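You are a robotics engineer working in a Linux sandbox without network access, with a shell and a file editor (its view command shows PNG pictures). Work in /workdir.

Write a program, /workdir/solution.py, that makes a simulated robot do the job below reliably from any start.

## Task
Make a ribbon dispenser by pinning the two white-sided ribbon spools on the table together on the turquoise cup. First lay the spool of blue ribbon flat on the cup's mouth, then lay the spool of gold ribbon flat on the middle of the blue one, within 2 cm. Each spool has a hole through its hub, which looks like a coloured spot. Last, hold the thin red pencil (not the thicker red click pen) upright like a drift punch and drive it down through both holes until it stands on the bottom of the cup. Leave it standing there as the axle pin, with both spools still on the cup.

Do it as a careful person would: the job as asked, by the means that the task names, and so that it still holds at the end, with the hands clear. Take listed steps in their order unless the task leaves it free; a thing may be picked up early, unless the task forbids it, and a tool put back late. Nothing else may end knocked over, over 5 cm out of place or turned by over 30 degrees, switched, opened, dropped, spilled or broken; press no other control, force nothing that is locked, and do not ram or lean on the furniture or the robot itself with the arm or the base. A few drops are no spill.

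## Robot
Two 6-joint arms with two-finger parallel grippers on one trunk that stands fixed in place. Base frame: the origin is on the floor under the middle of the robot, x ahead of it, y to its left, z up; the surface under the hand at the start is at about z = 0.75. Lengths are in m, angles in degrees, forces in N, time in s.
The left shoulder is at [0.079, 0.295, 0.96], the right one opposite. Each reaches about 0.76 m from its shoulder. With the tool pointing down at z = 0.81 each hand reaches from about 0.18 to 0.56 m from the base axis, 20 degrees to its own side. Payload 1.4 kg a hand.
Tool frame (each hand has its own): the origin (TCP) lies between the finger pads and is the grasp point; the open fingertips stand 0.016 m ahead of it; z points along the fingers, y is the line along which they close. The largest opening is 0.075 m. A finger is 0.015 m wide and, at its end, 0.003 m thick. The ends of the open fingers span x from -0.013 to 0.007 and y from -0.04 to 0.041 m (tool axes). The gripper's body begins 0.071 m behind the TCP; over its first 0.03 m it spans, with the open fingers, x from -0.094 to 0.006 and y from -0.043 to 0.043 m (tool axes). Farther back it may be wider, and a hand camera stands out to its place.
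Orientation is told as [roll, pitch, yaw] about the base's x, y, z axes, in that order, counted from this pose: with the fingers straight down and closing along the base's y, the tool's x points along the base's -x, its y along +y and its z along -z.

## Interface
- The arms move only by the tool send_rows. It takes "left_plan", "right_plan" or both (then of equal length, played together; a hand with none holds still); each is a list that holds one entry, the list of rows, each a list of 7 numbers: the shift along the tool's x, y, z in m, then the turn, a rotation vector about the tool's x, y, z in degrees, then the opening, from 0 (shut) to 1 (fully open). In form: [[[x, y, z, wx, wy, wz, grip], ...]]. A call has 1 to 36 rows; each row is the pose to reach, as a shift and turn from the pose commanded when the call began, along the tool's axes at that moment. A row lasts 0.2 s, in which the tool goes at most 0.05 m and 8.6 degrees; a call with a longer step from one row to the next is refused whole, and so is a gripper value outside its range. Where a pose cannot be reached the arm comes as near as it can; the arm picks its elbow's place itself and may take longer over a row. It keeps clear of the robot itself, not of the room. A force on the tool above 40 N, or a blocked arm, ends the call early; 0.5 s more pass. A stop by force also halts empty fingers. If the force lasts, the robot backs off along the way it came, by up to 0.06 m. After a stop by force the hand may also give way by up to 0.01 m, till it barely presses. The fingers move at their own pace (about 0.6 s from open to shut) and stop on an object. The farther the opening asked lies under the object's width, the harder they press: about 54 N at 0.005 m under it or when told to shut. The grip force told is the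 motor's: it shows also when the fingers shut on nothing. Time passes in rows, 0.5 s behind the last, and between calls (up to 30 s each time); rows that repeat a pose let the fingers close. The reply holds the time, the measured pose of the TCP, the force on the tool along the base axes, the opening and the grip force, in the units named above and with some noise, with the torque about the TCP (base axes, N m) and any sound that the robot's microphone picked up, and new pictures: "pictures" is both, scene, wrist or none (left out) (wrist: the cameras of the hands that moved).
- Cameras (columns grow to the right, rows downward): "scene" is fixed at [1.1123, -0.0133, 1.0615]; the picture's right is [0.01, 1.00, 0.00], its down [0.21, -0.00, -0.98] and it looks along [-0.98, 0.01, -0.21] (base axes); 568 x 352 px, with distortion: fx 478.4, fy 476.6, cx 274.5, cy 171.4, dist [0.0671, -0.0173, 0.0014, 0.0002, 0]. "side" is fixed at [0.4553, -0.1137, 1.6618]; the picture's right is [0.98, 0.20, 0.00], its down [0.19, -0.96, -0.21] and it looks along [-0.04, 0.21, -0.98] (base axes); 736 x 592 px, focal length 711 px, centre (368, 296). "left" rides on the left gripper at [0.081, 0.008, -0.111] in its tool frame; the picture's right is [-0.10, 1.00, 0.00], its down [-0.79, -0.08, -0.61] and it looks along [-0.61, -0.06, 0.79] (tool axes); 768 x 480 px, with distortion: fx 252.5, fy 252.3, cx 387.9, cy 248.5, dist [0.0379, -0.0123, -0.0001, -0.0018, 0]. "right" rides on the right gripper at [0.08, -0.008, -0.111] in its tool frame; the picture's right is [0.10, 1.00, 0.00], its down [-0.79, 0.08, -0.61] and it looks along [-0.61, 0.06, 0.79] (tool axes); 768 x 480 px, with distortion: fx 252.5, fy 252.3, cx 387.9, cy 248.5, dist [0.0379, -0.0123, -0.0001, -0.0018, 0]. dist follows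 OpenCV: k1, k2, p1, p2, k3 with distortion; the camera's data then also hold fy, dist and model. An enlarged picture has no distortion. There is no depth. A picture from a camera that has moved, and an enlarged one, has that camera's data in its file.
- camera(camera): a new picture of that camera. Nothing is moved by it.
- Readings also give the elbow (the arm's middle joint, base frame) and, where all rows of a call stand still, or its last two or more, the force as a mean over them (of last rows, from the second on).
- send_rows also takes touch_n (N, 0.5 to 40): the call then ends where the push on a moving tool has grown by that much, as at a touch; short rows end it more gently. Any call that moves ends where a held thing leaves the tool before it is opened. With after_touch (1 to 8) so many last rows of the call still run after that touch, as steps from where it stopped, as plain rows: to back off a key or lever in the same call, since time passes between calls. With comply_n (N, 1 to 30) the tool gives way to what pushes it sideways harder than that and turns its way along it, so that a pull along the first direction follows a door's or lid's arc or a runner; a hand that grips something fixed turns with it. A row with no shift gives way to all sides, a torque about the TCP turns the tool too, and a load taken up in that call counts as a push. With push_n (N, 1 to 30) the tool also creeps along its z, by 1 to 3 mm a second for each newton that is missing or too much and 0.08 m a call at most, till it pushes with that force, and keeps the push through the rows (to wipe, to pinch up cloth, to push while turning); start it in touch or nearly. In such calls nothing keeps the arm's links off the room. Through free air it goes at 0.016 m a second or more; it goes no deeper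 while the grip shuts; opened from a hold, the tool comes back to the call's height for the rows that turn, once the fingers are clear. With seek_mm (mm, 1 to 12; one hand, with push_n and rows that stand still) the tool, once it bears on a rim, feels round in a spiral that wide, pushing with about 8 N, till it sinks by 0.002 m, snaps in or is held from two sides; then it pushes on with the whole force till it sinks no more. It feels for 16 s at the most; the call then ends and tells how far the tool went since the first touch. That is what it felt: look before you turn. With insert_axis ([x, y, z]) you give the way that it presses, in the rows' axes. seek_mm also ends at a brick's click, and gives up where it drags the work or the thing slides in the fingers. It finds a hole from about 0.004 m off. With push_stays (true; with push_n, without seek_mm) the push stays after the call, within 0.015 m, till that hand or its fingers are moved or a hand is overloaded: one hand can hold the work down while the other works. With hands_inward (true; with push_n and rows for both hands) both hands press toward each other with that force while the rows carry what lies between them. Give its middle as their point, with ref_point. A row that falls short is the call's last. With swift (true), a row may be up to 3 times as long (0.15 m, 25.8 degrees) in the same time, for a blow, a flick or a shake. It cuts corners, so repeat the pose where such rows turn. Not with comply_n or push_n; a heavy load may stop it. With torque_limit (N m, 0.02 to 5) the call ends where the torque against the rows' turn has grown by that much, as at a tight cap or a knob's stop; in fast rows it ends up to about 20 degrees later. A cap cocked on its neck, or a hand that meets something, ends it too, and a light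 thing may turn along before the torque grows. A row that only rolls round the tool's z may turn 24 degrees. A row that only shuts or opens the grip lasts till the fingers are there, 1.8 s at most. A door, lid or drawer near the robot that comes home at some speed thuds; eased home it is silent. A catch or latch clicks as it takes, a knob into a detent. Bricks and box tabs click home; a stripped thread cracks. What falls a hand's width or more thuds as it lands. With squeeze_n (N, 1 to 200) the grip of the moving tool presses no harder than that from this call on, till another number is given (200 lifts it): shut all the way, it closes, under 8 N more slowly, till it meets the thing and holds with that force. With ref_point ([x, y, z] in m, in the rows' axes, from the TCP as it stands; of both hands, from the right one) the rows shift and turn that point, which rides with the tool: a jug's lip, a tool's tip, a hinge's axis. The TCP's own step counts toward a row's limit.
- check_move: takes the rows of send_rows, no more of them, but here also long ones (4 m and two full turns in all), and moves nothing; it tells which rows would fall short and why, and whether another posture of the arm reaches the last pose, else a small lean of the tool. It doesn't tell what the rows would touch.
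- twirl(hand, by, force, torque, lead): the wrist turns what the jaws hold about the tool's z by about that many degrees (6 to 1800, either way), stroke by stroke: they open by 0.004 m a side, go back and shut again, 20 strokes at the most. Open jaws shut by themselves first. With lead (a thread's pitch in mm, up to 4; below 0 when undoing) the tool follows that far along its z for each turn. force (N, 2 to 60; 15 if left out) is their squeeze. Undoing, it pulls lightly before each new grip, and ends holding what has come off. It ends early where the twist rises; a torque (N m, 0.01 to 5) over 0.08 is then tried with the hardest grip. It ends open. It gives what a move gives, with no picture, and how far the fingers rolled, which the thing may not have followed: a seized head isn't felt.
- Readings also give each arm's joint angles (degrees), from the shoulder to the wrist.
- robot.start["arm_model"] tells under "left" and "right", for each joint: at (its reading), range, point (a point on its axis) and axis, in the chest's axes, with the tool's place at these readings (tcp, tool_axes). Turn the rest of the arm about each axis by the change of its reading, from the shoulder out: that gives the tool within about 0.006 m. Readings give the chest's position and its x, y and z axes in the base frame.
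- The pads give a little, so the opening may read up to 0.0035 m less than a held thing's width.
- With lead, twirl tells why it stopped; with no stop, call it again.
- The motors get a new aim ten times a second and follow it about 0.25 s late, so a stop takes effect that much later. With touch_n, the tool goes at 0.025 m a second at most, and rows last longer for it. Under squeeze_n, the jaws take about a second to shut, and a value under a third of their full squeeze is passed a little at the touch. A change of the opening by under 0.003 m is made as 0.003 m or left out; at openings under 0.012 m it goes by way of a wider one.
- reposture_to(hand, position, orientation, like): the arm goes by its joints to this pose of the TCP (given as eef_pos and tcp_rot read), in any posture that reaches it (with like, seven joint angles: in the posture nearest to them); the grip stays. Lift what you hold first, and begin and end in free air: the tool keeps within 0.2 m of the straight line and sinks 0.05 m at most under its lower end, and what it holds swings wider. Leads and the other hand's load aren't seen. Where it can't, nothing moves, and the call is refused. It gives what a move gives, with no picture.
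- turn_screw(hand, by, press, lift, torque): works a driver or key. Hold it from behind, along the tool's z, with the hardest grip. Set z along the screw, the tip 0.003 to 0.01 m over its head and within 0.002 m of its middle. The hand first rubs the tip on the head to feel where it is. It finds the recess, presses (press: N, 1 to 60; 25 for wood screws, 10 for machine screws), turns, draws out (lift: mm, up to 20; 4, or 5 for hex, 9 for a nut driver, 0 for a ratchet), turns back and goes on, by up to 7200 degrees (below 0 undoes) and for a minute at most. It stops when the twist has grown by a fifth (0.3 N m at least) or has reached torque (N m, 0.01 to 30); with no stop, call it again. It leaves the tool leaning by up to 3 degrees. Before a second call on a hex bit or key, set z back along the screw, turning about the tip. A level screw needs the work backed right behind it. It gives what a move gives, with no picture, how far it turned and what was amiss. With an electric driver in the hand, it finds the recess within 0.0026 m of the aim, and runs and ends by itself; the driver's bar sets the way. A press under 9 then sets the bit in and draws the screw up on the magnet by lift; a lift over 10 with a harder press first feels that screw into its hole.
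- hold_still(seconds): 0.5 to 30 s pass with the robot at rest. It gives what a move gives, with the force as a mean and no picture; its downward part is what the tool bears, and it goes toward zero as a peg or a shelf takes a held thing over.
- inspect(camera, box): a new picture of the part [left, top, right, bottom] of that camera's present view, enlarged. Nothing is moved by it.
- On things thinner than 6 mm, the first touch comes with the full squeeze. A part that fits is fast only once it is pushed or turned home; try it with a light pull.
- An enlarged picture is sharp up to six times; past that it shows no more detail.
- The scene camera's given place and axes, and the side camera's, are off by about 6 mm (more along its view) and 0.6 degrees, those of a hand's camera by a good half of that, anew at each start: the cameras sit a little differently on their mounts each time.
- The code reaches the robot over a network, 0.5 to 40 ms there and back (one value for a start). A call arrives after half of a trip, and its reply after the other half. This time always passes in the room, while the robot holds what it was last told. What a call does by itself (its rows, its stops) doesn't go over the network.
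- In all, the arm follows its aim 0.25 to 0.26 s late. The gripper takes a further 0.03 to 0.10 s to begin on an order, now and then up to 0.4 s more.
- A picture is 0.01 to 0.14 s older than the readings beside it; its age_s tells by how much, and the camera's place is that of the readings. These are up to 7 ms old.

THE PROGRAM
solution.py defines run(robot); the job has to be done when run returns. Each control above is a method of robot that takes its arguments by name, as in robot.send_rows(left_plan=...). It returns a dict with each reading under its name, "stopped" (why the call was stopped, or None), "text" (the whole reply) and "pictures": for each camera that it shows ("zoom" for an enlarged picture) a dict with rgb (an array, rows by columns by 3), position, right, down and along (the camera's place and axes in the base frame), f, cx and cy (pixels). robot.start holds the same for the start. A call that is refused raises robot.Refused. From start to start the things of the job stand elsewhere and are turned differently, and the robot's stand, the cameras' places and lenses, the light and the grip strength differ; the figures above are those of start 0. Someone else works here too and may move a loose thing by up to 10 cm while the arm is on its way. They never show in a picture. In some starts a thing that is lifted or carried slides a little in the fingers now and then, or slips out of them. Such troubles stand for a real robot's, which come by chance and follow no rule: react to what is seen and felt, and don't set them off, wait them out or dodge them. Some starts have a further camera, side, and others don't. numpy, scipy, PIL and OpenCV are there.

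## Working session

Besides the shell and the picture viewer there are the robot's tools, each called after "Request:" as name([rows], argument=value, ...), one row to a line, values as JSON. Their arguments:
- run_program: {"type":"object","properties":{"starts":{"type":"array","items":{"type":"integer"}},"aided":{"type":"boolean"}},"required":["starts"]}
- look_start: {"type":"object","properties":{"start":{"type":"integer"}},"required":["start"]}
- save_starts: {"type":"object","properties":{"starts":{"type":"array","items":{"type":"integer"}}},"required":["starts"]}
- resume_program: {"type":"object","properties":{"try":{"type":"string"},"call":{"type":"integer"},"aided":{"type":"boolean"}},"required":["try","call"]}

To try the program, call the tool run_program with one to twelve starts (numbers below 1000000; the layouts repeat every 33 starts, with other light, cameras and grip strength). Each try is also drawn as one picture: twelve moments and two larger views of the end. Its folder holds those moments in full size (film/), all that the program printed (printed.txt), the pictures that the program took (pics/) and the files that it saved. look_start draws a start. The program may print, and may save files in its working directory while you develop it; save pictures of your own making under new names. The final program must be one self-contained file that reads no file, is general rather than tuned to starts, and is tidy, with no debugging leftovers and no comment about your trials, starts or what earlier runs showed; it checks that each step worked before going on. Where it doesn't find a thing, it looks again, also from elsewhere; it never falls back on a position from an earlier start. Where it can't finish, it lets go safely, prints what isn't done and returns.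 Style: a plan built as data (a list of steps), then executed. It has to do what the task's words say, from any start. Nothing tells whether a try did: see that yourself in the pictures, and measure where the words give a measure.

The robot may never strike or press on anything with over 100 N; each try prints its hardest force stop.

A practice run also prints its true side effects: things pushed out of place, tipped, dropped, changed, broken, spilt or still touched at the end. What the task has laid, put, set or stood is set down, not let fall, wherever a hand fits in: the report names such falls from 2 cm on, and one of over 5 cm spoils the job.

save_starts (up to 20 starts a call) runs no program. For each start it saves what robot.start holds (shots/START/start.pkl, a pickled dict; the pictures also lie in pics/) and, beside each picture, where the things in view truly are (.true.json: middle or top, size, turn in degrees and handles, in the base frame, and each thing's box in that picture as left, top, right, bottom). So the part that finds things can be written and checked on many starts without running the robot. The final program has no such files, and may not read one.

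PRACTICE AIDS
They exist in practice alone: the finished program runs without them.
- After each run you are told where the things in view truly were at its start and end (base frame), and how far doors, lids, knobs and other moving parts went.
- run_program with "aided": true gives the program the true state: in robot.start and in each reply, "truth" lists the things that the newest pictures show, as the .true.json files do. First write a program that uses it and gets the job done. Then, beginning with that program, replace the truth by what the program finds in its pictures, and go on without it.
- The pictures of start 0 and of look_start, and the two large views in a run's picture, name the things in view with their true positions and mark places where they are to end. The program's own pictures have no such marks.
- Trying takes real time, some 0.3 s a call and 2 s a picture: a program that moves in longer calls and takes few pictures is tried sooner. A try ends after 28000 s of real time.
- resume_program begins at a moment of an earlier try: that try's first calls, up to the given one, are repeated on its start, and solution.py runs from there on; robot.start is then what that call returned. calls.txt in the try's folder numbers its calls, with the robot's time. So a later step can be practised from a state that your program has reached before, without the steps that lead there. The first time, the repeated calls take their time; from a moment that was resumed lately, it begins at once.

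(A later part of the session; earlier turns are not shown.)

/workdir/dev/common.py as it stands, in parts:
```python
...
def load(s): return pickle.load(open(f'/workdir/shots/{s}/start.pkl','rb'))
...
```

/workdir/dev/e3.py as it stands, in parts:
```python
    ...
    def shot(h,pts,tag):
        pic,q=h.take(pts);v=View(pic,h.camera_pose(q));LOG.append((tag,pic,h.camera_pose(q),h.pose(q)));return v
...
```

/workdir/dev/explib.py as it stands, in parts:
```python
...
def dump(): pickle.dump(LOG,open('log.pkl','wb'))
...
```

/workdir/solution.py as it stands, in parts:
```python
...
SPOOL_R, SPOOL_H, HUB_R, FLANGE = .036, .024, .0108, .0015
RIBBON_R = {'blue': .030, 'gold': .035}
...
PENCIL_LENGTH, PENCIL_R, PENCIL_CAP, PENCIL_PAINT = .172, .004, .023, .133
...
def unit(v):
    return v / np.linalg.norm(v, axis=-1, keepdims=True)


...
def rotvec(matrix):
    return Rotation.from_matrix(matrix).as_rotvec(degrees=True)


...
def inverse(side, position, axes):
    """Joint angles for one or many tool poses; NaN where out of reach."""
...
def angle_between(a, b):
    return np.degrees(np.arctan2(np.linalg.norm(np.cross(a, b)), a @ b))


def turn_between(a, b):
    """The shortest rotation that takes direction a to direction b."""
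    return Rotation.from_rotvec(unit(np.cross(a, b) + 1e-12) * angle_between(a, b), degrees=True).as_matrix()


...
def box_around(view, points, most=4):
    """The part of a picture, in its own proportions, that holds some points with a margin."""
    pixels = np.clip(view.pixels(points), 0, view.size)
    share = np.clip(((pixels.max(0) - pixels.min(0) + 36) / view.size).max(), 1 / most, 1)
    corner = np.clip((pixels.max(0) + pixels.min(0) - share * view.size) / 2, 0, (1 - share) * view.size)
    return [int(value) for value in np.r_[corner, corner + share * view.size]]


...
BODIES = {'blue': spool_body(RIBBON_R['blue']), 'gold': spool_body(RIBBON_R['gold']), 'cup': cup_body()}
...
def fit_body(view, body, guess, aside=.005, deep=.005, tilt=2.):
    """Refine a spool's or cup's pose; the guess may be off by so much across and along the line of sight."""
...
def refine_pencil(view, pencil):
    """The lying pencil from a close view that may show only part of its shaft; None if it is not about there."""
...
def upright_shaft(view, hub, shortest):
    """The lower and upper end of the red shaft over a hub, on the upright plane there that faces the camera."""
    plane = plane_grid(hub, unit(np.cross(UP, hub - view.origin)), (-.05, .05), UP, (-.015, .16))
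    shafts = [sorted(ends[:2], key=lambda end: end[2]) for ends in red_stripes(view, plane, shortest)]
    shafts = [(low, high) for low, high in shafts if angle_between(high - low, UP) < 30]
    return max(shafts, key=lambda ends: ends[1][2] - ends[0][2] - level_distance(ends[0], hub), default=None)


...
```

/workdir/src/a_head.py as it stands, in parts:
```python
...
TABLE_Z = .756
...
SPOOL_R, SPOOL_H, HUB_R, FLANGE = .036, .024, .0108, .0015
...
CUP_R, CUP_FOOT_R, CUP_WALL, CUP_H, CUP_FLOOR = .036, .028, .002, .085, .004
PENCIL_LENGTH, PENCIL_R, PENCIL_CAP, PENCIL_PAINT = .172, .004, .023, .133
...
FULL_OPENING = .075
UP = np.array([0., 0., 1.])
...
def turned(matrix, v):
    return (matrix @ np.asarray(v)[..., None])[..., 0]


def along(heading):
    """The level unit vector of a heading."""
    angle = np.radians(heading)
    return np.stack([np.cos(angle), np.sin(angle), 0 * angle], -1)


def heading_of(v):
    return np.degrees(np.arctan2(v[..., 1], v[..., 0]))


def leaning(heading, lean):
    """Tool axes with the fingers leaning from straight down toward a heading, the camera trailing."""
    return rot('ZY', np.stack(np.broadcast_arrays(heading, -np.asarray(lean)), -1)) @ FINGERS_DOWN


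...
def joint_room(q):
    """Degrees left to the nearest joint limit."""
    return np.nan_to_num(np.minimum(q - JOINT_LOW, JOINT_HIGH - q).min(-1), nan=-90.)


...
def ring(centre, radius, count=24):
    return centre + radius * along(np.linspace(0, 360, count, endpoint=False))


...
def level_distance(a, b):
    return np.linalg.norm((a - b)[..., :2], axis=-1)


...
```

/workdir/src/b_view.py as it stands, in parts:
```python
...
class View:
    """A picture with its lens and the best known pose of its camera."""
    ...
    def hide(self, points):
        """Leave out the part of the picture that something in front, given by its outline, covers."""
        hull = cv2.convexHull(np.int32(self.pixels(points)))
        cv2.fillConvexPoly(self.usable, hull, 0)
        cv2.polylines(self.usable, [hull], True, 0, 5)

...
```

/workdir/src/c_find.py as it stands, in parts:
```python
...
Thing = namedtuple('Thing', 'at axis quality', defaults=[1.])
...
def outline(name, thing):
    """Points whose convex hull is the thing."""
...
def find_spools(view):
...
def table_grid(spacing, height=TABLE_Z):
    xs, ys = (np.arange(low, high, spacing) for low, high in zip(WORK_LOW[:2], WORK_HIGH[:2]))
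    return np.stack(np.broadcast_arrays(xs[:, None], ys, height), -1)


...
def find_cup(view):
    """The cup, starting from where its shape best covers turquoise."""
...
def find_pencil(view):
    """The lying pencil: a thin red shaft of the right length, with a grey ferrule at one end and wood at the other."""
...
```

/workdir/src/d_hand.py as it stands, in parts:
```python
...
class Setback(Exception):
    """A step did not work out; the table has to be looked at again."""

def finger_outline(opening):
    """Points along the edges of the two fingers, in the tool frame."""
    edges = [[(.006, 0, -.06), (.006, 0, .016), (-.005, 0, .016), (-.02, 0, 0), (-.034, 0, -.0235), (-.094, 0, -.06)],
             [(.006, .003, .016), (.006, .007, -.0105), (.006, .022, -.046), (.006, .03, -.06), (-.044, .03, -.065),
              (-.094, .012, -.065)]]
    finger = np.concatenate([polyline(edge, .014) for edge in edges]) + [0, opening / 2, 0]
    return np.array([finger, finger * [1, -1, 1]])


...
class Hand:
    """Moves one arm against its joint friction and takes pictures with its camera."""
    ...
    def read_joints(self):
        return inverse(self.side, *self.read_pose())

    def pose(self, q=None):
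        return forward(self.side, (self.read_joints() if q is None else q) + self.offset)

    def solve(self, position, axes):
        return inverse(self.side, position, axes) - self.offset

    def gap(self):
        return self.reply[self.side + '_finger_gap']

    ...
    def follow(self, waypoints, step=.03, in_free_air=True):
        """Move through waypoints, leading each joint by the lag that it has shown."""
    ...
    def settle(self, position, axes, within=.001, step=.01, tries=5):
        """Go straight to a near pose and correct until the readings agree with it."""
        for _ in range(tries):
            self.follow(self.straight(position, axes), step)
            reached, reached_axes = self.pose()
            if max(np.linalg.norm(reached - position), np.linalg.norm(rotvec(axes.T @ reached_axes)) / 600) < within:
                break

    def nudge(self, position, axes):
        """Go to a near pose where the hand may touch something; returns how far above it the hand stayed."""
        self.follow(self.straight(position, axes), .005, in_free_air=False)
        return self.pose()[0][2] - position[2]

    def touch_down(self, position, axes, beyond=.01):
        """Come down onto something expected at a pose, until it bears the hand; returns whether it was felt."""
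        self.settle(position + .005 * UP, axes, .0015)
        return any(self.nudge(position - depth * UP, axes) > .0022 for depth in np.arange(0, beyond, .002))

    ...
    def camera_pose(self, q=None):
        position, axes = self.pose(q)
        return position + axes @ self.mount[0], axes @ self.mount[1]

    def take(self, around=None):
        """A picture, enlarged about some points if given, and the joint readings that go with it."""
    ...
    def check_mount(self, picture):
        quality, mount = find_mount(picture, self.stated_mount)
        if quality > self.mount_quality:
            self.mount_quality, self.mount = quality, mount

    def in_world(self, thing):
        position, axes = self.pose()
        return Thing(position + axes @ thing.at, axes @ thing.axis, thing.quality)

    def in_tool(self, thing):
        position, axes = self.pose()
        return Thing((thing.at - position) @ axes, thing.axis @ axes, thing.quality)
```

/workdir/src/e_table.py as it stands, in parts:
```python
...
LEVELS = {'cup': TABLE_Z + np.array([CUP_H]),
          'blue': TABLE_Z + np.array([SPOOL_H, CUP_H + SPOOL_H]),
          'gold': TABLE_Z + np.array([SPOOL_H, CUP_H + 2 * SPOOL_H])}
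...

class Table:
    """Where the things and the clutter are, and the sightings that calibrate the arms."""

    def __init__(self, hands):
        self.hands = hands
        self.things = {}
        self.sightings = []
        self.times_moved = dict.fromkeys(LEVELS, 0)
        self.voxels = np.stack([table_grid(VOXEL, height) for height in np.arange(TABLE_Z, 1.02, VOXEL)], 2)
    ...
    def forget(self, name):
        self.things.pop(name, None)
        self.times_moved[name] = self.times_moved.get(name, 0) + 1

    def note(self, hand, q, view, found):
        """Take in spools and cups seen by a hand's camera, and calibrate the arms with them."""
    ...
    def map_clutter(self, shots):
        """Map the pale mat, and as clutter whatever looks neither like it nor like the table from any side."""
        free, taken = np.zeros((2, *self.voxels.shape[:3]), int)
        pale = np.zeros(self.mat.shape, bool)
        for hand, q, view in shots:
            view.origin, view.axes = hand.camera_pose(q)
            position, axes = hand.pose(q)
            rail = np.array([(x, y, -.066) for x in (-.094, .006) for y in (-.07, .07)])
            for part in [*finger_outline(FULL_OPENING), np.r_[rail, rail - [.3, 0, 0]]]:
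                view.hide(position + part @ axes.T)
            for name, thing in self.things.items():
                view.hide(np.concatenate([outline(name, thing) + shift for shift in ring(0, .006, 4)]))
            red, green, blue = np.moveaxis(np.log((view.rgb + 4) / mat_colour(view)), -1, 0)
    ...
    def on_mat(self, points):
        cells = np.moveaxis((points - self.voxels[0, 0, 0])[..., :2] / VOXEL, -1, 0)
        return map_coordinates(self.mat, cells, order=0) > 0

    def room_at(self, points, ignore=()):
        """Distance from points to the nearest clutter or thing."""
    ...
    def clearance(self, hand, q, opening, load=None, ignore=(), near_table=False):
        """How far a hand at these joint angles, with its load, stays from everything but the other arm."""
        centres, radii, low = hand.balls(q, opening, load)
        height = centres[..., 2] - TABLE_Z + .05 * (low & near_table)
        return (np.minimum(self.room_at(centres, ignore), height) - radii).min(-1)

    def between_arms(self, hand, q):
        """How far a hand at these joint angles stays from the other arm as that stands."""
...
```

```bash
cd /workdir; cat > src/f_plan.py <<'E'
# ---------------------------------------------------------------- choosing grips, spots and paths

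# A way to hold a thing: the hand's lean, its heading counted from the thing's direction, the thing in the tool frame.
Grip = namedtuple('Grip', 'name lean turn held cost')
# A hand takes a thing heading one way and brings it to a spot (None: where it belongs), heading another.
Move = namedtuple('Move', 'score hand grip take_direction spot put_direction')

DIRECTIONS = np.arange(-180., 180, 10)
# Poses that have to be free around a pick or a put, as (back, up) from it.
SPOOL_APPROACH = [(0, 0), (.02, 0), (.04, 0), (.045, .05), (0, .035)]
PENCIL_APPROACH = [(0, 0), (0, .03), (0, .07)]
DRIVING_APPROACH = [(0, 0), (.03, 0), (.07, 0), (0, .08), (0, .165)]
PENCIL_OPENING = .028
PENCIL_IN_CUP = TABLE_Z + CUP_FLOOR + PENCIL_LENGTH


def fingertip_depth(lean):
    return .016 * np.cos(np.radians(lean)) + .0055 * abs(np.sin(np.radians(lean)))


def spool_grips(name):
    """Fingers on both sides of the rim, their tips a little above the spool's underside."""
    return [Grip(name, lean, 0, Thing(np.array([.0045, 0, SPOOL_H - .0035 - fingertip_depth(lean)]) @ leaning(0, lean),
                                      UP @ leaning(0, lean)), abs(lean - 32) / 50 + .3 * (lean > 45))
            for lean in (20, 26, 32, 38, 44, 50)]


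def pencil_grip(lean, from_eraser, turn=0):
    """Fingertips on the table astride the shaft; with no turn the tip points to the camera's side."""
    to_tip = -along(turn)
    eraser = (PENCIL_R - fingertip_depth(lean)) * UP - from_eraser * to_tip
    return Grip('pencil', lean, turn, Thing(eraser @ leaning(0, lean), to_tip @ leaning(0, lean)), abs(lean - 8) / 60)


DRIVING_GRIPS = [pencil_grip(lean, .022) for lean in (-8, 0, 8, 14)]
SHIFTING_GRIPS = [pencil_grip(lean, place, turn) for lean in (0, 15, 30, 45) for place in (.06, .086, .115)
                  for turn in (0, 180)]


def direction_of(pencil):
    return heading_of(-pencil.axis)


def hand_pose(grip, at, direction, upright=False):
    """The tool's pose when the thing in this grip is at a place."""
    axes = leaning(direction + grip.turn, grip.lean + 90 * upright)
    return at - turned(axes, grip.held.at), axes


def rate(table, hand, grip, at, directions, ignore, upright=False):
    """Scores for working at places in directions: room in the joints and about the hand; -inf where impossible."""
    is_pencil = grip.name == 'pencil'
    approach = DRIVING_APPROACH if upright else PENCIL_APPROACH if is_pencil else SPOOL_APPROACH
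    positions, axes = hand_pose(grip, at[..., None, :], directions, upright)
    q = np.array([hand.solve(positions - back * along(directions + grip.turn) + up * UP, axes) for back, up in approach])
    room = joint_room(q).min(0)
    scores, reachable = np.full(room.shape, -np.inf), room > 5
    if reachable.any():
        clear = table.clearance(hand, q[:, reachable], PENCIL_OPENING if is_pencil else FULL_OPENING,
                                ignore=(grip.name, *ignore), near_table=True).min(0)
        needed, wanted = (.004, .012) if upright else (.006, .025)
        scores[reachable] = np.where(clear > needed, np.minimum(clear / wanted, 1), -np.inf)
        scores[reachable] += .6 * np.minimum(room[reachable] / 20, 1) + room[reachable] / 600 - grip.cost
    return scores


def options(table, grips, at, directions, ignore=(), upright=False):
    """Each hand and grip that can work at a place, with its best direction there: {(hand, index): (score, direction)}."""
    found = {}
    for hand in table.hands:
        for index, grip in enumerate(grips):
            scores = rate(table, hand, grip, at, directions, ignore, upright)
            if np.isfinite(scores.max()):
                found[hand, index] = scores.max(), directions[scores.argmax()]
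    return found


def free_spots(table, name):
    """Places on the mat for a thing's `at`, and in which directions it has room to lie there."""
    spots = table_grid(.03, TABLE_Z + (PENCIL_R if name == 'pencil' else SPOOL_H)).reshape(-1, 3)
    spots = spots[table.on_mat(spots)]
    if name == 'pencil':
        covered = np.linspace(0, -.9 * PENCIL_LENGTH, 7)[:, None] * along(DIRECTIONS)[:, None]
    else:
        covered = np.tile(ring(-SPOOL_H / 2 * UP, SPOOL_R, 8), (len(DIRECTIONS), 1, 1))
    covered = spots[:, None, None] + covered
    free = table.on_mat(covered).all(2) & (table.room_at(covered, [name]).min(2) > .025)
    return spots[free.any(1)], free[free.any(1)]


def spot_scores(table, hand, grip, spots, free):
    scores = np.full(free.shape, -np.inf)
    for index in np.flatnonzero(free.any(0)):
        scores[free[:, index], index] = rate(table, hand, grip, spots[free[:, index]], DIRECTIONS[[index]], ())[:, 0]
    return scores


def best_of(found, count):
    """The best few options of each hand."""
    ranked = sorted(found, key=lambda key: -found[key][0])
    return [key for hand in dict.fromkeys(key[0] for key in ranked) for key in [k for k in ranked if k[0] is hand][:count]]


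def choose_move(table, name, goal, supports):
    """The best way to bring a thing to its goal, or else to a spot from which that can be done.

    Without a goal the thing is only put out of the way.
    """
    thing, is_pencil = table.things[name], name == 'pencil'
    directions = np.array([direction_of(thing)]) if is_pencil else DIRECTIONS
    grips, shifting = (DRIVING_GRIPS, SHIFTING_GRIPS) if is_pencil else [spool_grips(name)] * 2
    under = [other for other in LEVELS if other in table.things and not is_pencil
             and level_distance(table.things[other].at, thing.at) < SPOOL_R]
    puts = {} if goal is None else options(table, grips, goal, DIRECTIONS, supports, is_pencil)
    takes = options(table, grips, thing.at, directions, under)
    moves = [Move(min(takes[key][0], puts[key][0]) + (takes[key][0] + puts[key][0]) / 20, key[0], grips[key[1]],
                  takes[key][1], None, puts[key][1]) for key in takes if key in puts]
    if puts or goal is None:
        if max((move.score for move in moves), default=0) < 1.1:
            spots, free = free_spots(table, name)
            onward = np.where(free, 1.6 if goal is None else -np.inf, -np.inf)
            for hand, index in best_of(puts, 2):
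                scores = np.minimum(spot_scores(table, hand, grips[index], spots, free), puts[hand, index][0])
                onward = np.maximum(onward, scores if is_pencil else scores.max(1, keepdims=True))
            takes = options(table, shifting, thing.at, directions, under)
            effort = level_distance(spots, thing.at)[:, None] / 2
            effort = effort + is_pencil * np.abs((DIRECTIONS - directions[0] + 180) % 360 - 180) / 900
            for hand, index in best_of(takes, 2) if len(spots) else ():
                scores = np.minimum(spot_scores(table, hand, shifting[index], spots, free & np.isfinite(onward)), onward)
                scores = np.minimum(scores, takes[hand, index][0]) + scores / 20 - effort - .25
                spot, direction = np.unravel_index(scores.argmax(), scores.shape)
                moves.append(Move(scores.max(), hand, shifting[index], takes[hand, index][1], spots[spot],
                                  DIRECTIONS[direction]))
    moves = [move for move in moves if np.isfinite(move.score)]
    if not moves:
        raise Setback(f'no hand has room to move the {name}')
    return max(moves, key=lambda move: move.score)


def travel(table, hand, position, axes, step=.02):
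    """Go to a pose by the shortest of some paths, straight or raised, that keeps clear of everything."""
    start, goal = hand.read_joints(), hand.solve(position, axes)
    if joint_room(goal) < 0:
        raise Setback(f'the {hand.side} hand cannot reach there')

    def raised(q, height, inward):
        at, turn = hand.pose(q)
        at = at + max(height - at[2], 0) * UP - inward * along(q[0])
        return [q for q in [hand.solve(at, turn)] if joint_room(q) > 1]

    paths = [[goal]]
    for height in (.85, .89, .93, .97, 1.02, 1.08):
        for inward in (0, .07):
            up, down = raised(start, height, inward), raised(goal, height, inward)
            paths += [up + [goal], down + [goal], up + down + [goal]]

    def cost(path):
        q = np.concatenate([np.linspace(a, b, 9) for a, b in zip([start, *path], path)])
        clear = np.minimum(table.clearance(hand, q, hand.gap(), hand.load), table.between_arms(hand, q) - .01)
        length = np.linalg.norm(np.diff(hand.pose(q)[0], axis=0), axis=1).sum()
        crowding = min(.03, clear[0], clear[-1]) - clear.min()
        return length + .02 * len(path) + 40 * max(crowding - .002, 0), clear.min() - min(0, clear[0], clear[-1])

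    costs = [cost(path) for path in paths]
    best = min(range(len(paths)), key=costs.__getitem__)
    if costs[best][1] < -.004:
        raise Setback(f'no clear way for the {hand.side} hand')
    hand.follow(paths[best], step)


E
cat > src/g_job.py <<'E'
# ---------------------------------------------------------------- looking, taking and putting

# Poses of the left hand as (position, heading, lean); the right hand's are their mirror images.
PARK = ((.33, .36, 1.02), 0, 20)
VIEWPOINTS = [((.36, .27, 1.02), -22, 15), ((.42, .05, 1.02), -12, 25), ((.50, .17, 1.02), -32, 32)]
FURTHER_VIEWPOINTS = [((.31, .14, .99), -50, 8), ((.36, .34, 1.), 30, 18), ((.46, .05, 1.), -70, 35),
                      ((.54, .22, 1.), 15, 38)]
THINGS = ('cup', 'gold', 'blue', 'pencil')
SQUEEZE = 30
GAPS_HOLDING = {'blue': (.058, .073), 'gold': (.058, .073), 'pencil': (.003, .0105)}


class Job:
    """The two hands, and what they can do with any of the things."""

    def __init__(self, robot):
        self.robot = robot
        self.hands = [Hand(robot, side) for side in ('right', 'left')]
        self.table = Table(self.hands)
        self.things = self.table.things
        self.mapped = False

    def other(self, hand):
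        return self.hands[hand is self.hands[0]]

    def go_to_viewpoint(self, hand, viewpoint):
        (x, y, z), heading, lean = viewpoint
        mirror = 1 if hand.side == 'left' else -1
        position = np.array([x, mirror * y, z])
        if np.linalg.norm(hand.pose()[0] - position) > .03:
            travel(self.table, hand, position, leaning(mirror * heading, lean), .03)

    def back_off(self, hand):
        while hand.way_out:
            hand.settle(*hand.way_out.pop(0), within=.004, tries=2)

    def park(self, hand):
        self.back_off(hand)
        self.go_to_viewpoint(hand, PARK)

    def look(self, hand):
        """Look about with a hand's camera; returns the names of what it shows, and the shot."""
        picture, q = hand.take()
        if hand.opening == FULL_OPENING:
            hand.check_mount(picture)
        view = View(picture, hand.camera_pose(q))
        if hand.load and hand.load.name != 'pencil':
            view.hide(outline(hand.load.name, hand.in_world(hand.load.held)))
        found = find_spools(view)
        if hand.load:
            found.pop(hand.load.name, None)
        raised = [name for name in found if found[name].at[2] > TABLE_Z + CUP_H]
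        for name in raised:
            view.hide(outline(name, found[name]))
        self.table.note(hand, q, view, {**found, **find_cup(view)} if not raised else found)
        seen = {name for name in self.things if name in found or name == 'cup' and self.things[name].quality}
        pencil = find_pencil(view)
        self.things.update(pencil)
        return {*seen, *pencil}, (hand, q, view)
E
echo
```

```text
(no output)
```

```bash
cd /workdir; python - <<'E'
s=open('src/f_plan.py').read()
s=s.replace("SPOOL_APPROACH = [(0, 0), (.02, 0), (.04, 0), (.045, .05), (0, .035)]","SPOOL_APPROACH = [(0, 0), (.02, 0), (.04, 0), (.045, .05), (.06, .12), (0, .035)]")
s=s.replace("PENCIL_APPROACH = [(0, 0), (0, .03), (0, .07)]","PENCIL_APPROACH = [(0, 0), (0, .03), (.02, .07), (.06, .13)]")
open('src/f_plan.py','w').write(s)
E
cat > src/g_job.py <<'E'
# ---------------------------------------------------------------- looking, taking and putting down

# Poses of the left hand as (position, heading, lean); the right hand's are their mirror images.
PARK = ((.33, .36, 1.02), 0, 20)
VIEWPOINTS = [((.36, .27, 1.02), -22, 15), ((.42, .05, 1.02), -12, 26), ((.50, .17, 1.02), -32, 32)]
FURTHER_VIEWPOINTS = [((.31, .14, .99), -50, 10), ((.36, .34, 1.), 30, 18), ((.44, .05, 1.), -70, 35),
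                      ((.54, .22, 1.), 15, 38)]
SQUEEZE = 30
GAP_WHEN_HOLDING = {'blue': (.058, .073), 'gold': (.058, .073), 'pencil': (.003, .0105)}


def lies_on(things, name, support, within=.009):
    if name not in things or support not in things:
        return False
    spool, base = things[name], things[support]
    return (level_distance(spool.at, base.at) < within and abs(spool.at[2] - base.at[2] - SPOOL_H) < .008
            and angle_between(spool.axis, UP) < 6)


class Job:
    """The two hands, and what they can do with any of the things."""

    def __init__(self, robot):
        self.robot = robot
        self.hands = [Hand(robot, side) for side in ('right', 'left')]
        self.table = Table(self.hands)
        self.things = self.table.things
        self.unsure = {'cup', 'blue', 'gold', 'pencil'}
        self.mapped = False

    def other(self, hand):
        return self.hands[hand is self.hands[0]]

    def go_to_viewpoint(self, hand, viewpoint):
        (x, y, z), heading, lean = viewpoint
        mirror = 1 if hand.side == 'left' else -1
        position = np.array([x, mirror * y, z])
        if np.linalg.norm(hand.pose()[0] - position) > .04:
            travel(self.table, hand, position, leaning(mirror * heading, lean), .03)

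    def back_off(self, hand):
        while hand.way_out:
            hand.settle(*hand.way_out.pop(0), within=.004, tries=2)

    def park(self, hand):
        self.back_off(hand)
        self.go_to_viewpoint(hand, PARK)

    def look(self, hand):
        """Take in all that a hand's camera shows; returns the view and the joint readings that go with it."""
        picture, q = hand.take()
        if hand.opening == FULL_OPENING:
            hand.check_mount(picture)
        view = View(picture, hand.camera_pose(q))
        if hand.load:
            view.hide(outline(hand.load.name, hand.in_world(hand.load.held)))
        found = find_spools(view)
        piled = [name for name in found if found[name].at[2] > TABLE_Z + CUP_H + .008]
        if piled:
            self.note_pile(piled[0], found.pop(piled[0]))
        else:
            found.update(find_cup(view))
        self.table.note(hand, q, view, found)
        pencil = find_pencil(view)
        self.things.update(pencil)
        self.unsure -= {*found, *pencil}
        return view, q

    def note_pile(self, name, top):
        """A spool up on the cup hides what is under it: that is taken to be in line until it is measured."""
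        on_other = top.at[2] > TABLE_Z + CUP_H + 1.5 * SPOOL_H
        pile = [name, *(spool for spool in RIBBON_R if on_other and spool != name), 'cup']
        if name not in self.things or np.linalg.norm(top.at - self.things[name].at) > .015 or name in self.unsure:
            for index, each in enumerate(pile):
                self.table.forget(each)
                self.things[each] = Thing(top.at - index * SPOOL_H * UP, UP if index else top.axis, 0)
        self.unsure -= set(pile)

    def survey(self):
        """Look from one viewpoint after the other until everything is found."""
        shots = []
        for viewpoints in (VIEWPOINTS, FURTHER_VIEWPOINTS):
            for hand in self.hands:
                for viewpoint in viewpoints:
                    if self.unsure or not self.mapped:
                        self.park(self.other(hand))
                        self.go_to_viewpoint(hand, viewpoint)
                        shots.append((hand, *self.look(hand)))
            if not self.mapped:
                self.table.map_clutter(shots)
                self.mapped = True
        while self.unsure:
            self.table.forget(self.unsure.pop())

    def measure(self, hand, names, calibrate=False):
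        """Measure spools or the cup, the topmost first, in one enlarged picture."""
        held = hand.load and hand.load.name
        guesses = {name: hand.in_world(hand.load.held) if name == held else self.things[name] for name in names}
        picture, q = hand.take(np.concatenate([outline(name, guess) + shift for name, guess in guesses.items()
                                               for shift in ring(0, .006, 4)]))
        view, found = View(picture, hand.camera_pose(q)), {}
        for name, guess in guesses.items():
            found[name] = fit_body(view, BODIES[name], guess, .004, .007, 1.5)
            if found[name].quality < .38:
                raise Setback(f'the {name} is not where it should be')
            view.hide(outline(name, found[name]))
        if held in found:
            hand.load = hand.load._replace(held=hand.in_tool(found.pop(held)))
        if calibrate:
            self.table.note(hand, q, view, found)
        else:
            self.things.update(found)

    def pose_for(self, grip, thing, direction, back=0., up=0.):
        """The tool's pose with a thing so gripped, or that far back and up from it."""
        _, axes = hand_pose(grip, thing.at, direction)
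        axes = turn_between(axes @ grip.held.axis, thing.axis) @ axes
        return thing.at - axes @ grip.held.at - back * along(direction + grip.turn) + up * UP, axes

    def look_before_taking(self, move, expected):
        """See that the thing is still where the move was planned for, with room about it."""
        name = move.grip.name
        view, _ = self.look(move.hand)
        thing = self.things[name]
        if name == 'pencil':
            thing = self.things[name] = refine_pencil(view, thing) or thing
        direction = direction_of(thing) if name == 'pencil' else move.take_direction
        score = rate(self.table, move.hand, move.grip, thing.at, np.array([direction]), under(self.things, name), slack=.003)
        if np.linalg.norm(thing.at - expected.at) > .025 or angle_between(thing.axis, expected.axis) > 15 or np.isinf(score[0]):
            raise Replan(f'things about the {name} are not as they were')

    def close_on(self, hand, grip):
        hand.grip(0, squeeze_n=SQUEEZE)
        hand.load = grip
        self.check_hold(hand)
        self.table.forget(grip.name)

    def holds(self, hand):
        return hand.load and GAP_WHEN_HOLDING[hand.load.name][0] < hand.gap() < GAP_WHEN_HOLDING[hand.load.name][1]

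    def check_hold(self, hand):
        if not self.holds(hand):
            raise Setback(f'the {hand.load.name} is not in the {hand.side} hand')

    def let_go(self, hand, opening):
        self.things[hand.load.name] = hand.in_world(hand.load.held)
        hand.load = None
        hand.grip(opening)

    def take(self, move):
        hand = move.hand
        self.park(self.other(hand))
        if hand.opening != FULL_OPENING:
            hand.grip(FULL_OPENING)
        (self.take_pencil if move.grip.name == 'pencil' else self.take_spool)(move)
        self.back_off(hand)
        self.check_hold(hand)

    def take_spool(self, move):
        """Slide the open fingers in from behind, for they are barely wider than the spool."""
        hand, grip, name = move.hand, move.grip, move.grip.name
        expected = self.things[name]

        def pose(back, up):
            return self.pose_for(grip, self.things[name], move.take_direction, back, up)

        travel(self.table, hand, *pose(.06, .12))
        self.look_before_taking(move, expected)
        hand.settle(*pose(.045, .05), within=.004, step=.015, tries=2)
        self.look_before_taking(move, expected)
        self.measure(hand, [name], calibrate=True)
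        hand.way_out = [pose(.04, .04)]
        for _ in range(3):
            hand.settle(*pose(.04, 0))
            self.measure(hand, [name])
            hand.settle(*pose(0, 0), within=.0015, tries=3)
            self.measure(hand, [name])
            if np.linalg.norm(hand.in_tool(self.things[name]).at - grip.held.at) < .004:
                lifted = pose(0, .035)
                self.close_on(hand, grip._replace(held=hand.in_tool(self.things[name])))
                hand.way_out = [lifted]
                return
        raise Setback(f'the {name} spool does not come between the fingers')

    def take_pencil(self, move):
        hand, grip = move.hand, move.grip
        expected = self.things['pencil']

        def pose(back, up):
            return self.pose_for(grip, self.things['pencil'], direction_of(self.things['pencil']), back, up)

        travel(self.table, hand, *pose(.06, .13))
        self.look_before_taking(move, expected)
        hand.opening = PENCIL_OPENING
        for up in (.05, .018):
            hand.settle(*pose(0, up), within=.002, step=.015, tries=3)
            hand.way_out = [pose(0, .05)]
            picture, q = hand.take(outline('pencil', self.things['pencil']))
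            pencil = refine_pencil(View(picture, hand.camera_pose(q)), self.things['pencil'])
            if pencil is None:
                raise Setback('the pencil is not where it should be')
            self.things['pencil'] = pencil
        hand.touch_down(*pose(0, 0))
        self.close_on(hand, grip)

    def put_down(self, hand, spot, direction):
        """Set what a hand holds down on the mat."""
        is_pencil = hand.load.name == 'pencil'
        there = Thing(spot, -along(direction) if is_pencil else UP)
        travel(self.table, hand, *self.pose_for(hand.load, there, direction, up=.035))
        if not is_pencil:
            self.measure(hand, [hand.load.name])
        self.check_hold(hand)
        hand.way_out = [self.pose_for(hand.load, there, direction, 0 if is_pencil else .03, .04)]
        hand.touch_down(*self.pose_for(hand.load, there, direction))
        self.let_go(hand, PENCIL_OPENING if is_pencil else FULL_OPENING)
        self.back_off(hand)

    def put_anywhere(self, hand):
        """Set what a hand holds down on the nearest free spot."""
        spots, free = free_spots(self.table, hand.load.name)
        scores = spot_scores(self.table, hand, hand.load, spots, free)
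        scores = np.minimum(scores, 1.3) + scores / 20 - level_distance(spots, hand.pose()[0])[:, None]
        if not np.isfinite(scores).any():
            raise Setback(f'no room to put the {hand.load.name} down')
        spot, direction = np.unravel_index(scores.argmax(), scores.shape)
        self.put_down(hand, spots[spot], DIRECTIONS[direction])

    def fetch(self, name, goal, supports=()):
        """Take a thing for its goal and return the move; None if it had to be shifted on the table first."""
        move = choose_move(self.table, name, goal, supports)
        self.take(move)
        if move.spot is None:
            return move
        self.put_down(move.hand, move.spot, move.put_direction)
        return None

    def recover(self):
        """Free the hands after a setback, and doubt all that was known about the things."""
        self.unsure = {'cup', 'blue', 'gold', 'pencil'}
        for hand in sorted(self.hands, key=self.holds_to_sort):
            if hand.opening == 0 and not self.holds(hand):
                hand.load = None
                hand.grip(FULL_OPENING)
            self.back_off(hand)
            if hand.load:
                self.park(self.other(hand))
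                self.put_anywhere(hand)


E
cat > src/h_steps.py <<'E'
# ---------------------------------------------------------------- the steps of the job

def hover_over(job, hand, support, direction):
    """Bring the held spool over its support, following that if it has been moved; returns the hand's direction."""
    name = hand.load.name
    for _ in range(4):
        goal = job.things[support].at + SPOOL_H * UP
        scores = rate(job.table, hand, hand.load, goal, DIRECTIONS, ('cup', support), slack=.003)
        if not np.isfinite(scores).any():
            raise Setback(f'no room to bring the {name} spool over the {support}')
        direction = DIRECTIONS[(scores + .1 * (DIRECTIONS == direction)).argmax()]
        travel(job.table, hand, *job.pose_for(hand.load, Thing(goal, UP), direction, up=.035))
        job.check_hold(hand)
        job.look(hand)
        if level_distance(job.things[support].at, goal) < .015:
            return direction
    raise Setback(f'the {support} does not stay in place')


def lay_spool(job, name, support):
    things = job.things
    for other in RIBBON_R:
        if other not in (name, support) and other in things and {name, support} & set(under(things, other)):
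            job.fetch(other, None)
            return
    move = job.fetch(name, things[support].at + SPOOL_H * UP, ('cup', support))
    if move is None:
        return
    hand = move.hand
    direction = hover_over(job, hand, support, move.put_direction)
    job.measure(hand, [name, support], calibrate=True)

    def pose(back, up):
        return job.pose_for(grip, Thing(things[support].at + SPOOL_H * UP, UP), direction, back, up)

    for _ in range(4):
        for up in (.008, 0):
            grip = hand.load
            hand.way_out = [pose(0, .035)]
            hand.settle(*pose(0, up), within=.001 if up else .002, tries=4 if up else 2)
            job.check_hold(hand)
            job.measure(hand, [name, support])
        miss = hand.in_world(hand.load.held).at - things[support].at - SPOOL_H * UP
        if np.hypot(*miss[:2]) < .003 and miss[2] < .003:
            break
    else:
        raise Setback(f'the {name} spool does not come to lie on the {support}')
    hand.way_out = [pose(.025, .025), pose(.045, .05)]
    job.let_go(hand, FULL_OPENING)
    job.back_off(hand)
    job.measure(hand, [name, support])


def watching_directions(job, watcher, driver):
    """Directions from which the free hand can watch the pencil; first the one most across the scene camera's."""
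    hub = job.things['gold'].at
    q = watcher.solve(*watching_pose(hub, DIRECTIONS))
    usable = joint_room(q) > 5
    usable[usable] = np.minimum(job.table.clearance(watcher, q[usable], FULL_OPENING),
                                job.table.between_arms(watcher, q[usable])) > .015
    if driver.load:
        usable &= along(DIRECTIONS) @ driver.pose()[1][:, 2] < .35
    if not usable.any():
        raise Setback('the pile cannot be watched')
    across = np.abs(np.sin(np.radians(DIRECTIONS - heading_of(hub - job.robot.start['pictures']['scene']['position']))))
    first = DIRECTIONS[np.where(usable, np.minimum(across, .9) + joint_room(q) / 200, -1).argmax()]
    return [first, DIRECTIONS[np.where(usable, np.abs(np.sin(np.radians(DIRECTIONS - first))), -1).argmax()]]


def watching_pose(hub, direction):
    return hub - .1 * along(direction) + .095 * UP, leaning(direction, 45)


def sight_shaft(view, hub, shortest):
    """The camera's place and the ends of the red shaft, all counted from the gold hub as this picture shows it."""
    gold = fit_body(view, BODIES['gold'], Thing(hub, UP), .008, .008, 1)
    shaft = upright_shaft(view, gold.at, shortest) if gold.quality > .45 else None
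    return shaft and np.array([view.origin, *shaft]) - gold.at


def locate_shaft(job, watcher, directions, shortest=.025):
    """The lower and upper end of the red shaft, counted from the gold hub, by crossing two views of it."""
    hub = job.things['gold'].at
    region = np.concatenate([ring(hub + height * UP, .05, 8) for height in (-.03, .12)])
    sights = []
    for eye in ('hand', 'scene', 'hand from elsewhere'):
        if eye == 'scene':
            box = box_around(View(job.robot.start['pictures']['scene']), region, 6)
            view = View(job.robot.inspect(camera='scene', box=box)['pictures']['zoom'])
        else:
            if eye != 'hand':
                directions.reverse()
                travel(job.table, watcher, *watching_pose(hub, directions[0]))
            picture, q = watcher.take(region)
            view = View(picture, watcher.camera_pose(q))
        sights += [sight for sight in [sight_shaft(view, hub, shortest)] if sight is not None]
        if len(sights) < 2:
            continue
        eyes, lows, highs = np.moveaxis(sights, 1, 0)
        normals = unit(np.cross(lows - eyes, highs - eyes))
        if np.linalg.svd(normals[:, :2])[1].min() > .35:
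            heights = np.array([0, .1])
            places = np.linalg.lstsq(normals[:, :2], np.sum(normals * eyes, 1)[:, None] - normals[:, 2:] * heights,
                                     rcond=None)[0]
            foot, head = np.c_[places.T, heights]
            return [crossing(foot, unit(head - foot), eyes[0], unit(end - eyes[0])) for end in (lows[0], highs[0])]
    raise Setback('the pencil cannot be made out over the spools')


def crossing(point, direction, eye, ray):
    """The point of a line that a ray comes nearest to."""
    return point + direction * np.linalg.lstsq(np.c_[direction, -ray], eye - point, rcond=None)[0][0]


def watch_pile(job, watcher):
    """Bring the free hand to where it sees the pile well, and measure the pile."""
    for _ in range(3):
        hub = job.things['gold'].at
        directions = watching_directions(job, watcher, job.other(watcher))
        travel(job.table, watcher, *watching_pose(hub, directions[0]))
        job.look(watcher)
        if level_distance(job.things['gold'].at, hub) < .02:
            break
    job.measure(watcher, ['gold', 'blue', 'cup'])
    if not (lies_on(job.things, 'gold', 'blue') and lies_on(job.things, 'blue', 'cup', .012)):
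        raise Setback('the spools do not lie in line on the cup')
    return directions


def note_standing_pencil(job, watcher, directions):
    low, high = locate_shaft(job, watcher, directions, shortest=.01)
    down = unit(low - high)
    job.things['pencil'] = Thing(job.things['gold'].at + high - PENCIL_CAP * down, down)


def drive_pencil(job, name, support):
    things = job.things
    move = job.fetch(name, np.r_[things[support].at[:2], PENCIL_IN_CUP])
    if move is None:
        return
    hand, watcher, held = move.hand, job.other(move.hand), move.grip.held
    hub = things[support].at
    floor = -(CUP_H + 2 * SPOOL_H - CUP_FLOOR)

    def pose(tip_height):
        axes = hand_pose(move.grip, hub, move.put_direction, upright=True)[1]
        axes = turn_between(axes @ held.axis, -UP) @ axes
        return hub + (tip_height + PENCIL_LENGTH) * UP - axes @ held.at, axes

    travel(job.table, hand, *pose(.035))
    job.check_hold(hand)
    directions = watch_pile(job, watcher)
    if level_distance(things[support].at, hub) > .02:
        raise Setback('the pile has been moved')
    between_holes = (things['blue'].at - things[support].at) * [.5, .5, 0]
    height = .035
    for next_height in (.01, -.035, -.08, floor + .012):
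        for _ in range(4):
            job.check_hold(hand)
            low, high = locate_shaft(job, watcher, directions)
            down, believed = unit(low - high), hand.in_world(held)
            gripped = believed.at + PENCIL_CAP * believed.axis
            over_hub = low + down * (gripped[2] - hub[2] - low[2]) / down[2]
            hub = gripped - over_hub + between_holes
            tip = low + (PENCIL_LENGTH - PENCIL_CAP - PENCIL_PAINT) * down
            length = np.linalg.norm(tip - over_hub) if height > 0 else np.linalg.norm(believed.at + PENCIL_LENGTH * believed.axis - gripped)
            held = hand.in_tool(Thing(gripped + (length - PENCIL_LENGTH) * down, down))
            hand.load = hand.load._replace(held=held)
            at_hole = low - down * low[2] / down[2]
            if level_distance(at_hole, between_holes) < .002 and angle_between(down, -UP) < 1.5:
                break
            hand.settle(*pose(height))
        else:
            raise Setback('the pencil does not come into line with the holes')
        hand.way_out = [pose(.035)]
        for height in np.linspace(height, next_height, int((height - next_height) / .012) + 2)[1:]:
            if hand.nudge(*pose(height)) > .006:
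                raise Setback('the pencil meets something on its way down')
    if not hand.touch_down(*pose(floor), beyond=.011):
        raise Setback('the pencil does not reach the bottom of the cup')
    job.check_hold(hand)
    position, axes = hand.pose()
    hand.way_out = [(position - .07 * along(move.put_direction) + .01 * UP, axes)]
    job.let_go(hand, .04)
    del things[name]
    job.back_off(hand)
    job.measure(watcher, ['gold', 'blue', 'cup'])
    note_standing_pencil(job, watcher, directions)


def stands_in(things, name, support):
    if name not in things or support not in things or things[name].axis[2] > -.9:
        return False
    pencil, hub = things[name], things[support].at
    at_hub = pencil.at + pencil.axis * (hub[2] - pencil.at[2]) / pencil.axis[2]
    sticking_out = PENCIL_LENGTH + CUP_FLOOR - CUP_H - 2 * SPOOL_H
    return level_distance(at_hub, hub) < HUB_R and abs(pencil.at[2] - hub[2] - sticking_out) < .008


# ---------------------------------------------------------------- the plan

Step = namedtuple('Step', 'title action is_done thing support')

PLAN = [Step('lay the blue spool on the cup', lay_spool, lies_on, 'blue', 'cup'),
        Step('lay the gold spool on the blue one', lay_spool, lies_on, 'gold', 'blue'),
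        Step('drive the pencil down through both hubs', drive_pencil, stands_in, 'pencil', 'gold')]
MOST_ATTEMPTS = 20


def run(robot):
    job = Job(robot)

    def steps_left():
        return [step for step in PLAN if not step.is_done(job.things, step.thing, step.support)]

    upset = False
    for _ in range(MOST_ATTEMPTS):
        try:
            if upset:
                job.recover()
                upset = False
            job.survey()
            if not steps_left():
                break
            step = steps_left()[0]
            if not {step.thing, step.support} <= set(job.things):
                raise Setback(f'cannot find all that is needed to {step.title}')
            step.action(job, step.thing, step.support)
        except Replan as change:
            print(change)
        except (Setback, robot.Refused) as trouble:
            print(trouble)
            upset = True
    for hand in job.hands:
        job.park(hand)
    for step in steps_left():
        print('Not done:', step.title)
E
python - <<'E'
s=open('src/d_hand.py').read()
s=s.replace('''def finger_outline''','''class Replan(Exception):
    """Things are not as a move was planned for, and nothing has been touched yet."""


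def finger_outline''',1)
open('src/d_hand.py','w').write(s)
s=open('src/e_table.py').read()
s=s.replace("for hand, q, view in shots:","for hand, view, q in shots:")
s=s.replace('''class Table:''','''def under(things, name):
    """The names of what a spool rests on."""
    return [other for other in LEVELS if name in RIBBON_R and other in things
            and level_distance(things[other].at, things[name].at) < 1.6 * SPOOL_R
            and things[other].at[2] < things[name].at[2] - .008]


class Table:''')
open('src/e_table.py','w').write(s)
s=open('src/f_plan.py').read()
i=s.index("    under = [other");j=s.index("    puts = {}")
s=s[:i]+"    beneath = under(table.things, name)\n"+s[j:]
s=s.replace("directions, under)","directions, beneath)")
s=s.replace("def rate(table, hand, grip, at, directions, ignore, upright=False):","def rate(table, hand, grip, at, directions, ignore, upright=False, slack=0.):")
s=s.replace("room > 5\n","room > 5 - 800 * slack\n").replace("clear > needed,","clear > needed - slack,")
open('src/f_plan.py','w').write(s)
s=open('src/g_job.py').read()
s=s.replace("for hand in sorted(self.hands, key=self.holds_to_sort):","for hand in self.hands:")
open('src/g_job.py','w').write(s)
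E
cat > dev/dbg.py <<'E'


# ======== development logging (not part of the final program)
import pickle as _pk, os as _os
np.set_printoptions(precision=1,suppress=True,linewidth=170)
_F=open('trace.txt','w');_J=[];_SH=[]
def _p(*a):
    print('%6.1f'%max(h.reply['time_s'] for h in _J[0].hands),*a,file=_F,flush=True)
def _t(t): return f"{t.at*1e3} tilt {np.degrees(t.axis[:2])} q{t.quality:.2f}"
def _wrap(owner,name,after):
    get,put=(owner.__getitem__,owner.__setitem__) if isinstance(owner,dict) else (lambda n:getattr(owner,n),lambda n,v:setattr(owner,n,v))
    f=get(name)
    def g(*a,**k):
        try: r=f(*a,**k)
        except Exception as e:
            if _J: _p(name,'raised',repr(e)[:150])
            raise
        after(r,*a,**k);return r
    put(name,g)
_wrap(Job,'__init__',lambda r,j,robot:_J.append(j))
_wrap(Job,'look',lambda r,j,h:_p('look',h.side,{k:(v.at*1e3).round().astype(int).tolist() for k,v in j.things.items()},'unsure',j.unsure or '','off',h.offset,'mq %.2f'%h.mount_quality))
_wrap(Job,'measure',lambda r,j,h,names,calibrate=False:_p('measure',h.side,*[n+(' HELD '+_t(h.in_world(h.load.held))+f' tool {h.load.held.at*1e3} gap {h.gap()}' if h.load and h.load.name==n else ' '+_t(j.things[n])) for n in names]))
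_wrap(Job,'close_on',lambda r,j,h,g:_p('closed',g.name,h.gap(),h.reply[h.side+'_grasp_force']))
_wrap(Job,'let_go',lambda r,j,h,o:_p('let go'))
_wrap(Hand,'nudge',lambda r,h,p,a:_p('  nudge',p*1e3,'err',(h.pose()[0]-p)*1e3,'F',h.reply[h.side+'_force']))
_wrap(Hand,'settle',lambda r,h,p,a,**k:_p('  settle',p*1e3,'err',(h.pose()[0]-p)*1e3,'%.1f'%np.linalg.norm(rotvec(a.T@h.pose()[1]))))
_wrap(globals(),'choose_move',lambda m,t,n,*a:_p('MOVE',n,'%.2f'%m.score,m.hand.side,'lean',m.grip.lean,'turn',m.grip.turn,'take %.0f'%m.take_direction,'spot',None if m.spot is None else m.spot*1e3,'put',m.put_direction))
_wrap(globals(),'travel',lambda r,t,h,p,a,*x:_p('  travel',h.side,p*1e3,'err',(h.pose()[0]-p)*1e3))
_wrap(globals(),'locate_shaft',lambda r,j,w,d,**k:_p('shaft',r[0]*1e3,r[1]*1e3,'dir',d))
_wrap(globals(),'refine_pencil',lambda r,v,p:_p('pencil',r and _t(r)))
def _save(r,t,shots):
    _pk.dump(dict(shots=[(h.side,np.uint8(np.clip(v.rgb,0,255)),q) for h,v,q in shots],hands={h.side:(h.offset,h.mount) for h in t.hands},things={k:tuple(v) for k,v in t.things.items()},
      lens={h.side:{k:v for k,v in h.robot.start['pictures'][h.side].items() if k!='rgb'} for h in t.hands},clutter=t.to_clutter,mat=t.mat),open('survey.pkl','wb'))
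_wrap(Table,'map_clutter',_save)
E
cat > mk.sh <<'E'
#!/bin/bash
cd /workdir; if [ "$1" = final ]; then cat src/*.py > solution.py; else cat src/*.py dev/dbg.py > solution.py; fi
E
chmod +x mk.sh; ./mk.sh
python - <<'E'
exec(open('/workdir/solution.py').read().split('# ======== dev')[0])
for p,h,l in VIEWPOINTS+FURTHER_VIEWPOINTS+[PARK]: q=inverse('left',np.array(p),leaning(h,l));print(q.round(),joint_room(q).round())
E
```

```text
[ -6.   3.  92.  71.  -4. -16.] 16.0
[-37.  25.  65.  65.  11.  22.] 22.0
[-15.  23.  70.  56.  -9. -15.] 31.0
[-33.   6.  95.  69.  -3. -16.] 18.0
[ 7.  0. 99. 64.  7. 22.] 23.0
[-28.  23.  75.  54. -22. -36.] 33.0
[-13.  25.  74.  46.  17.  23.] 41.0
[ 13.  -7. 102.  66.  -5. -12.] 21.0
```

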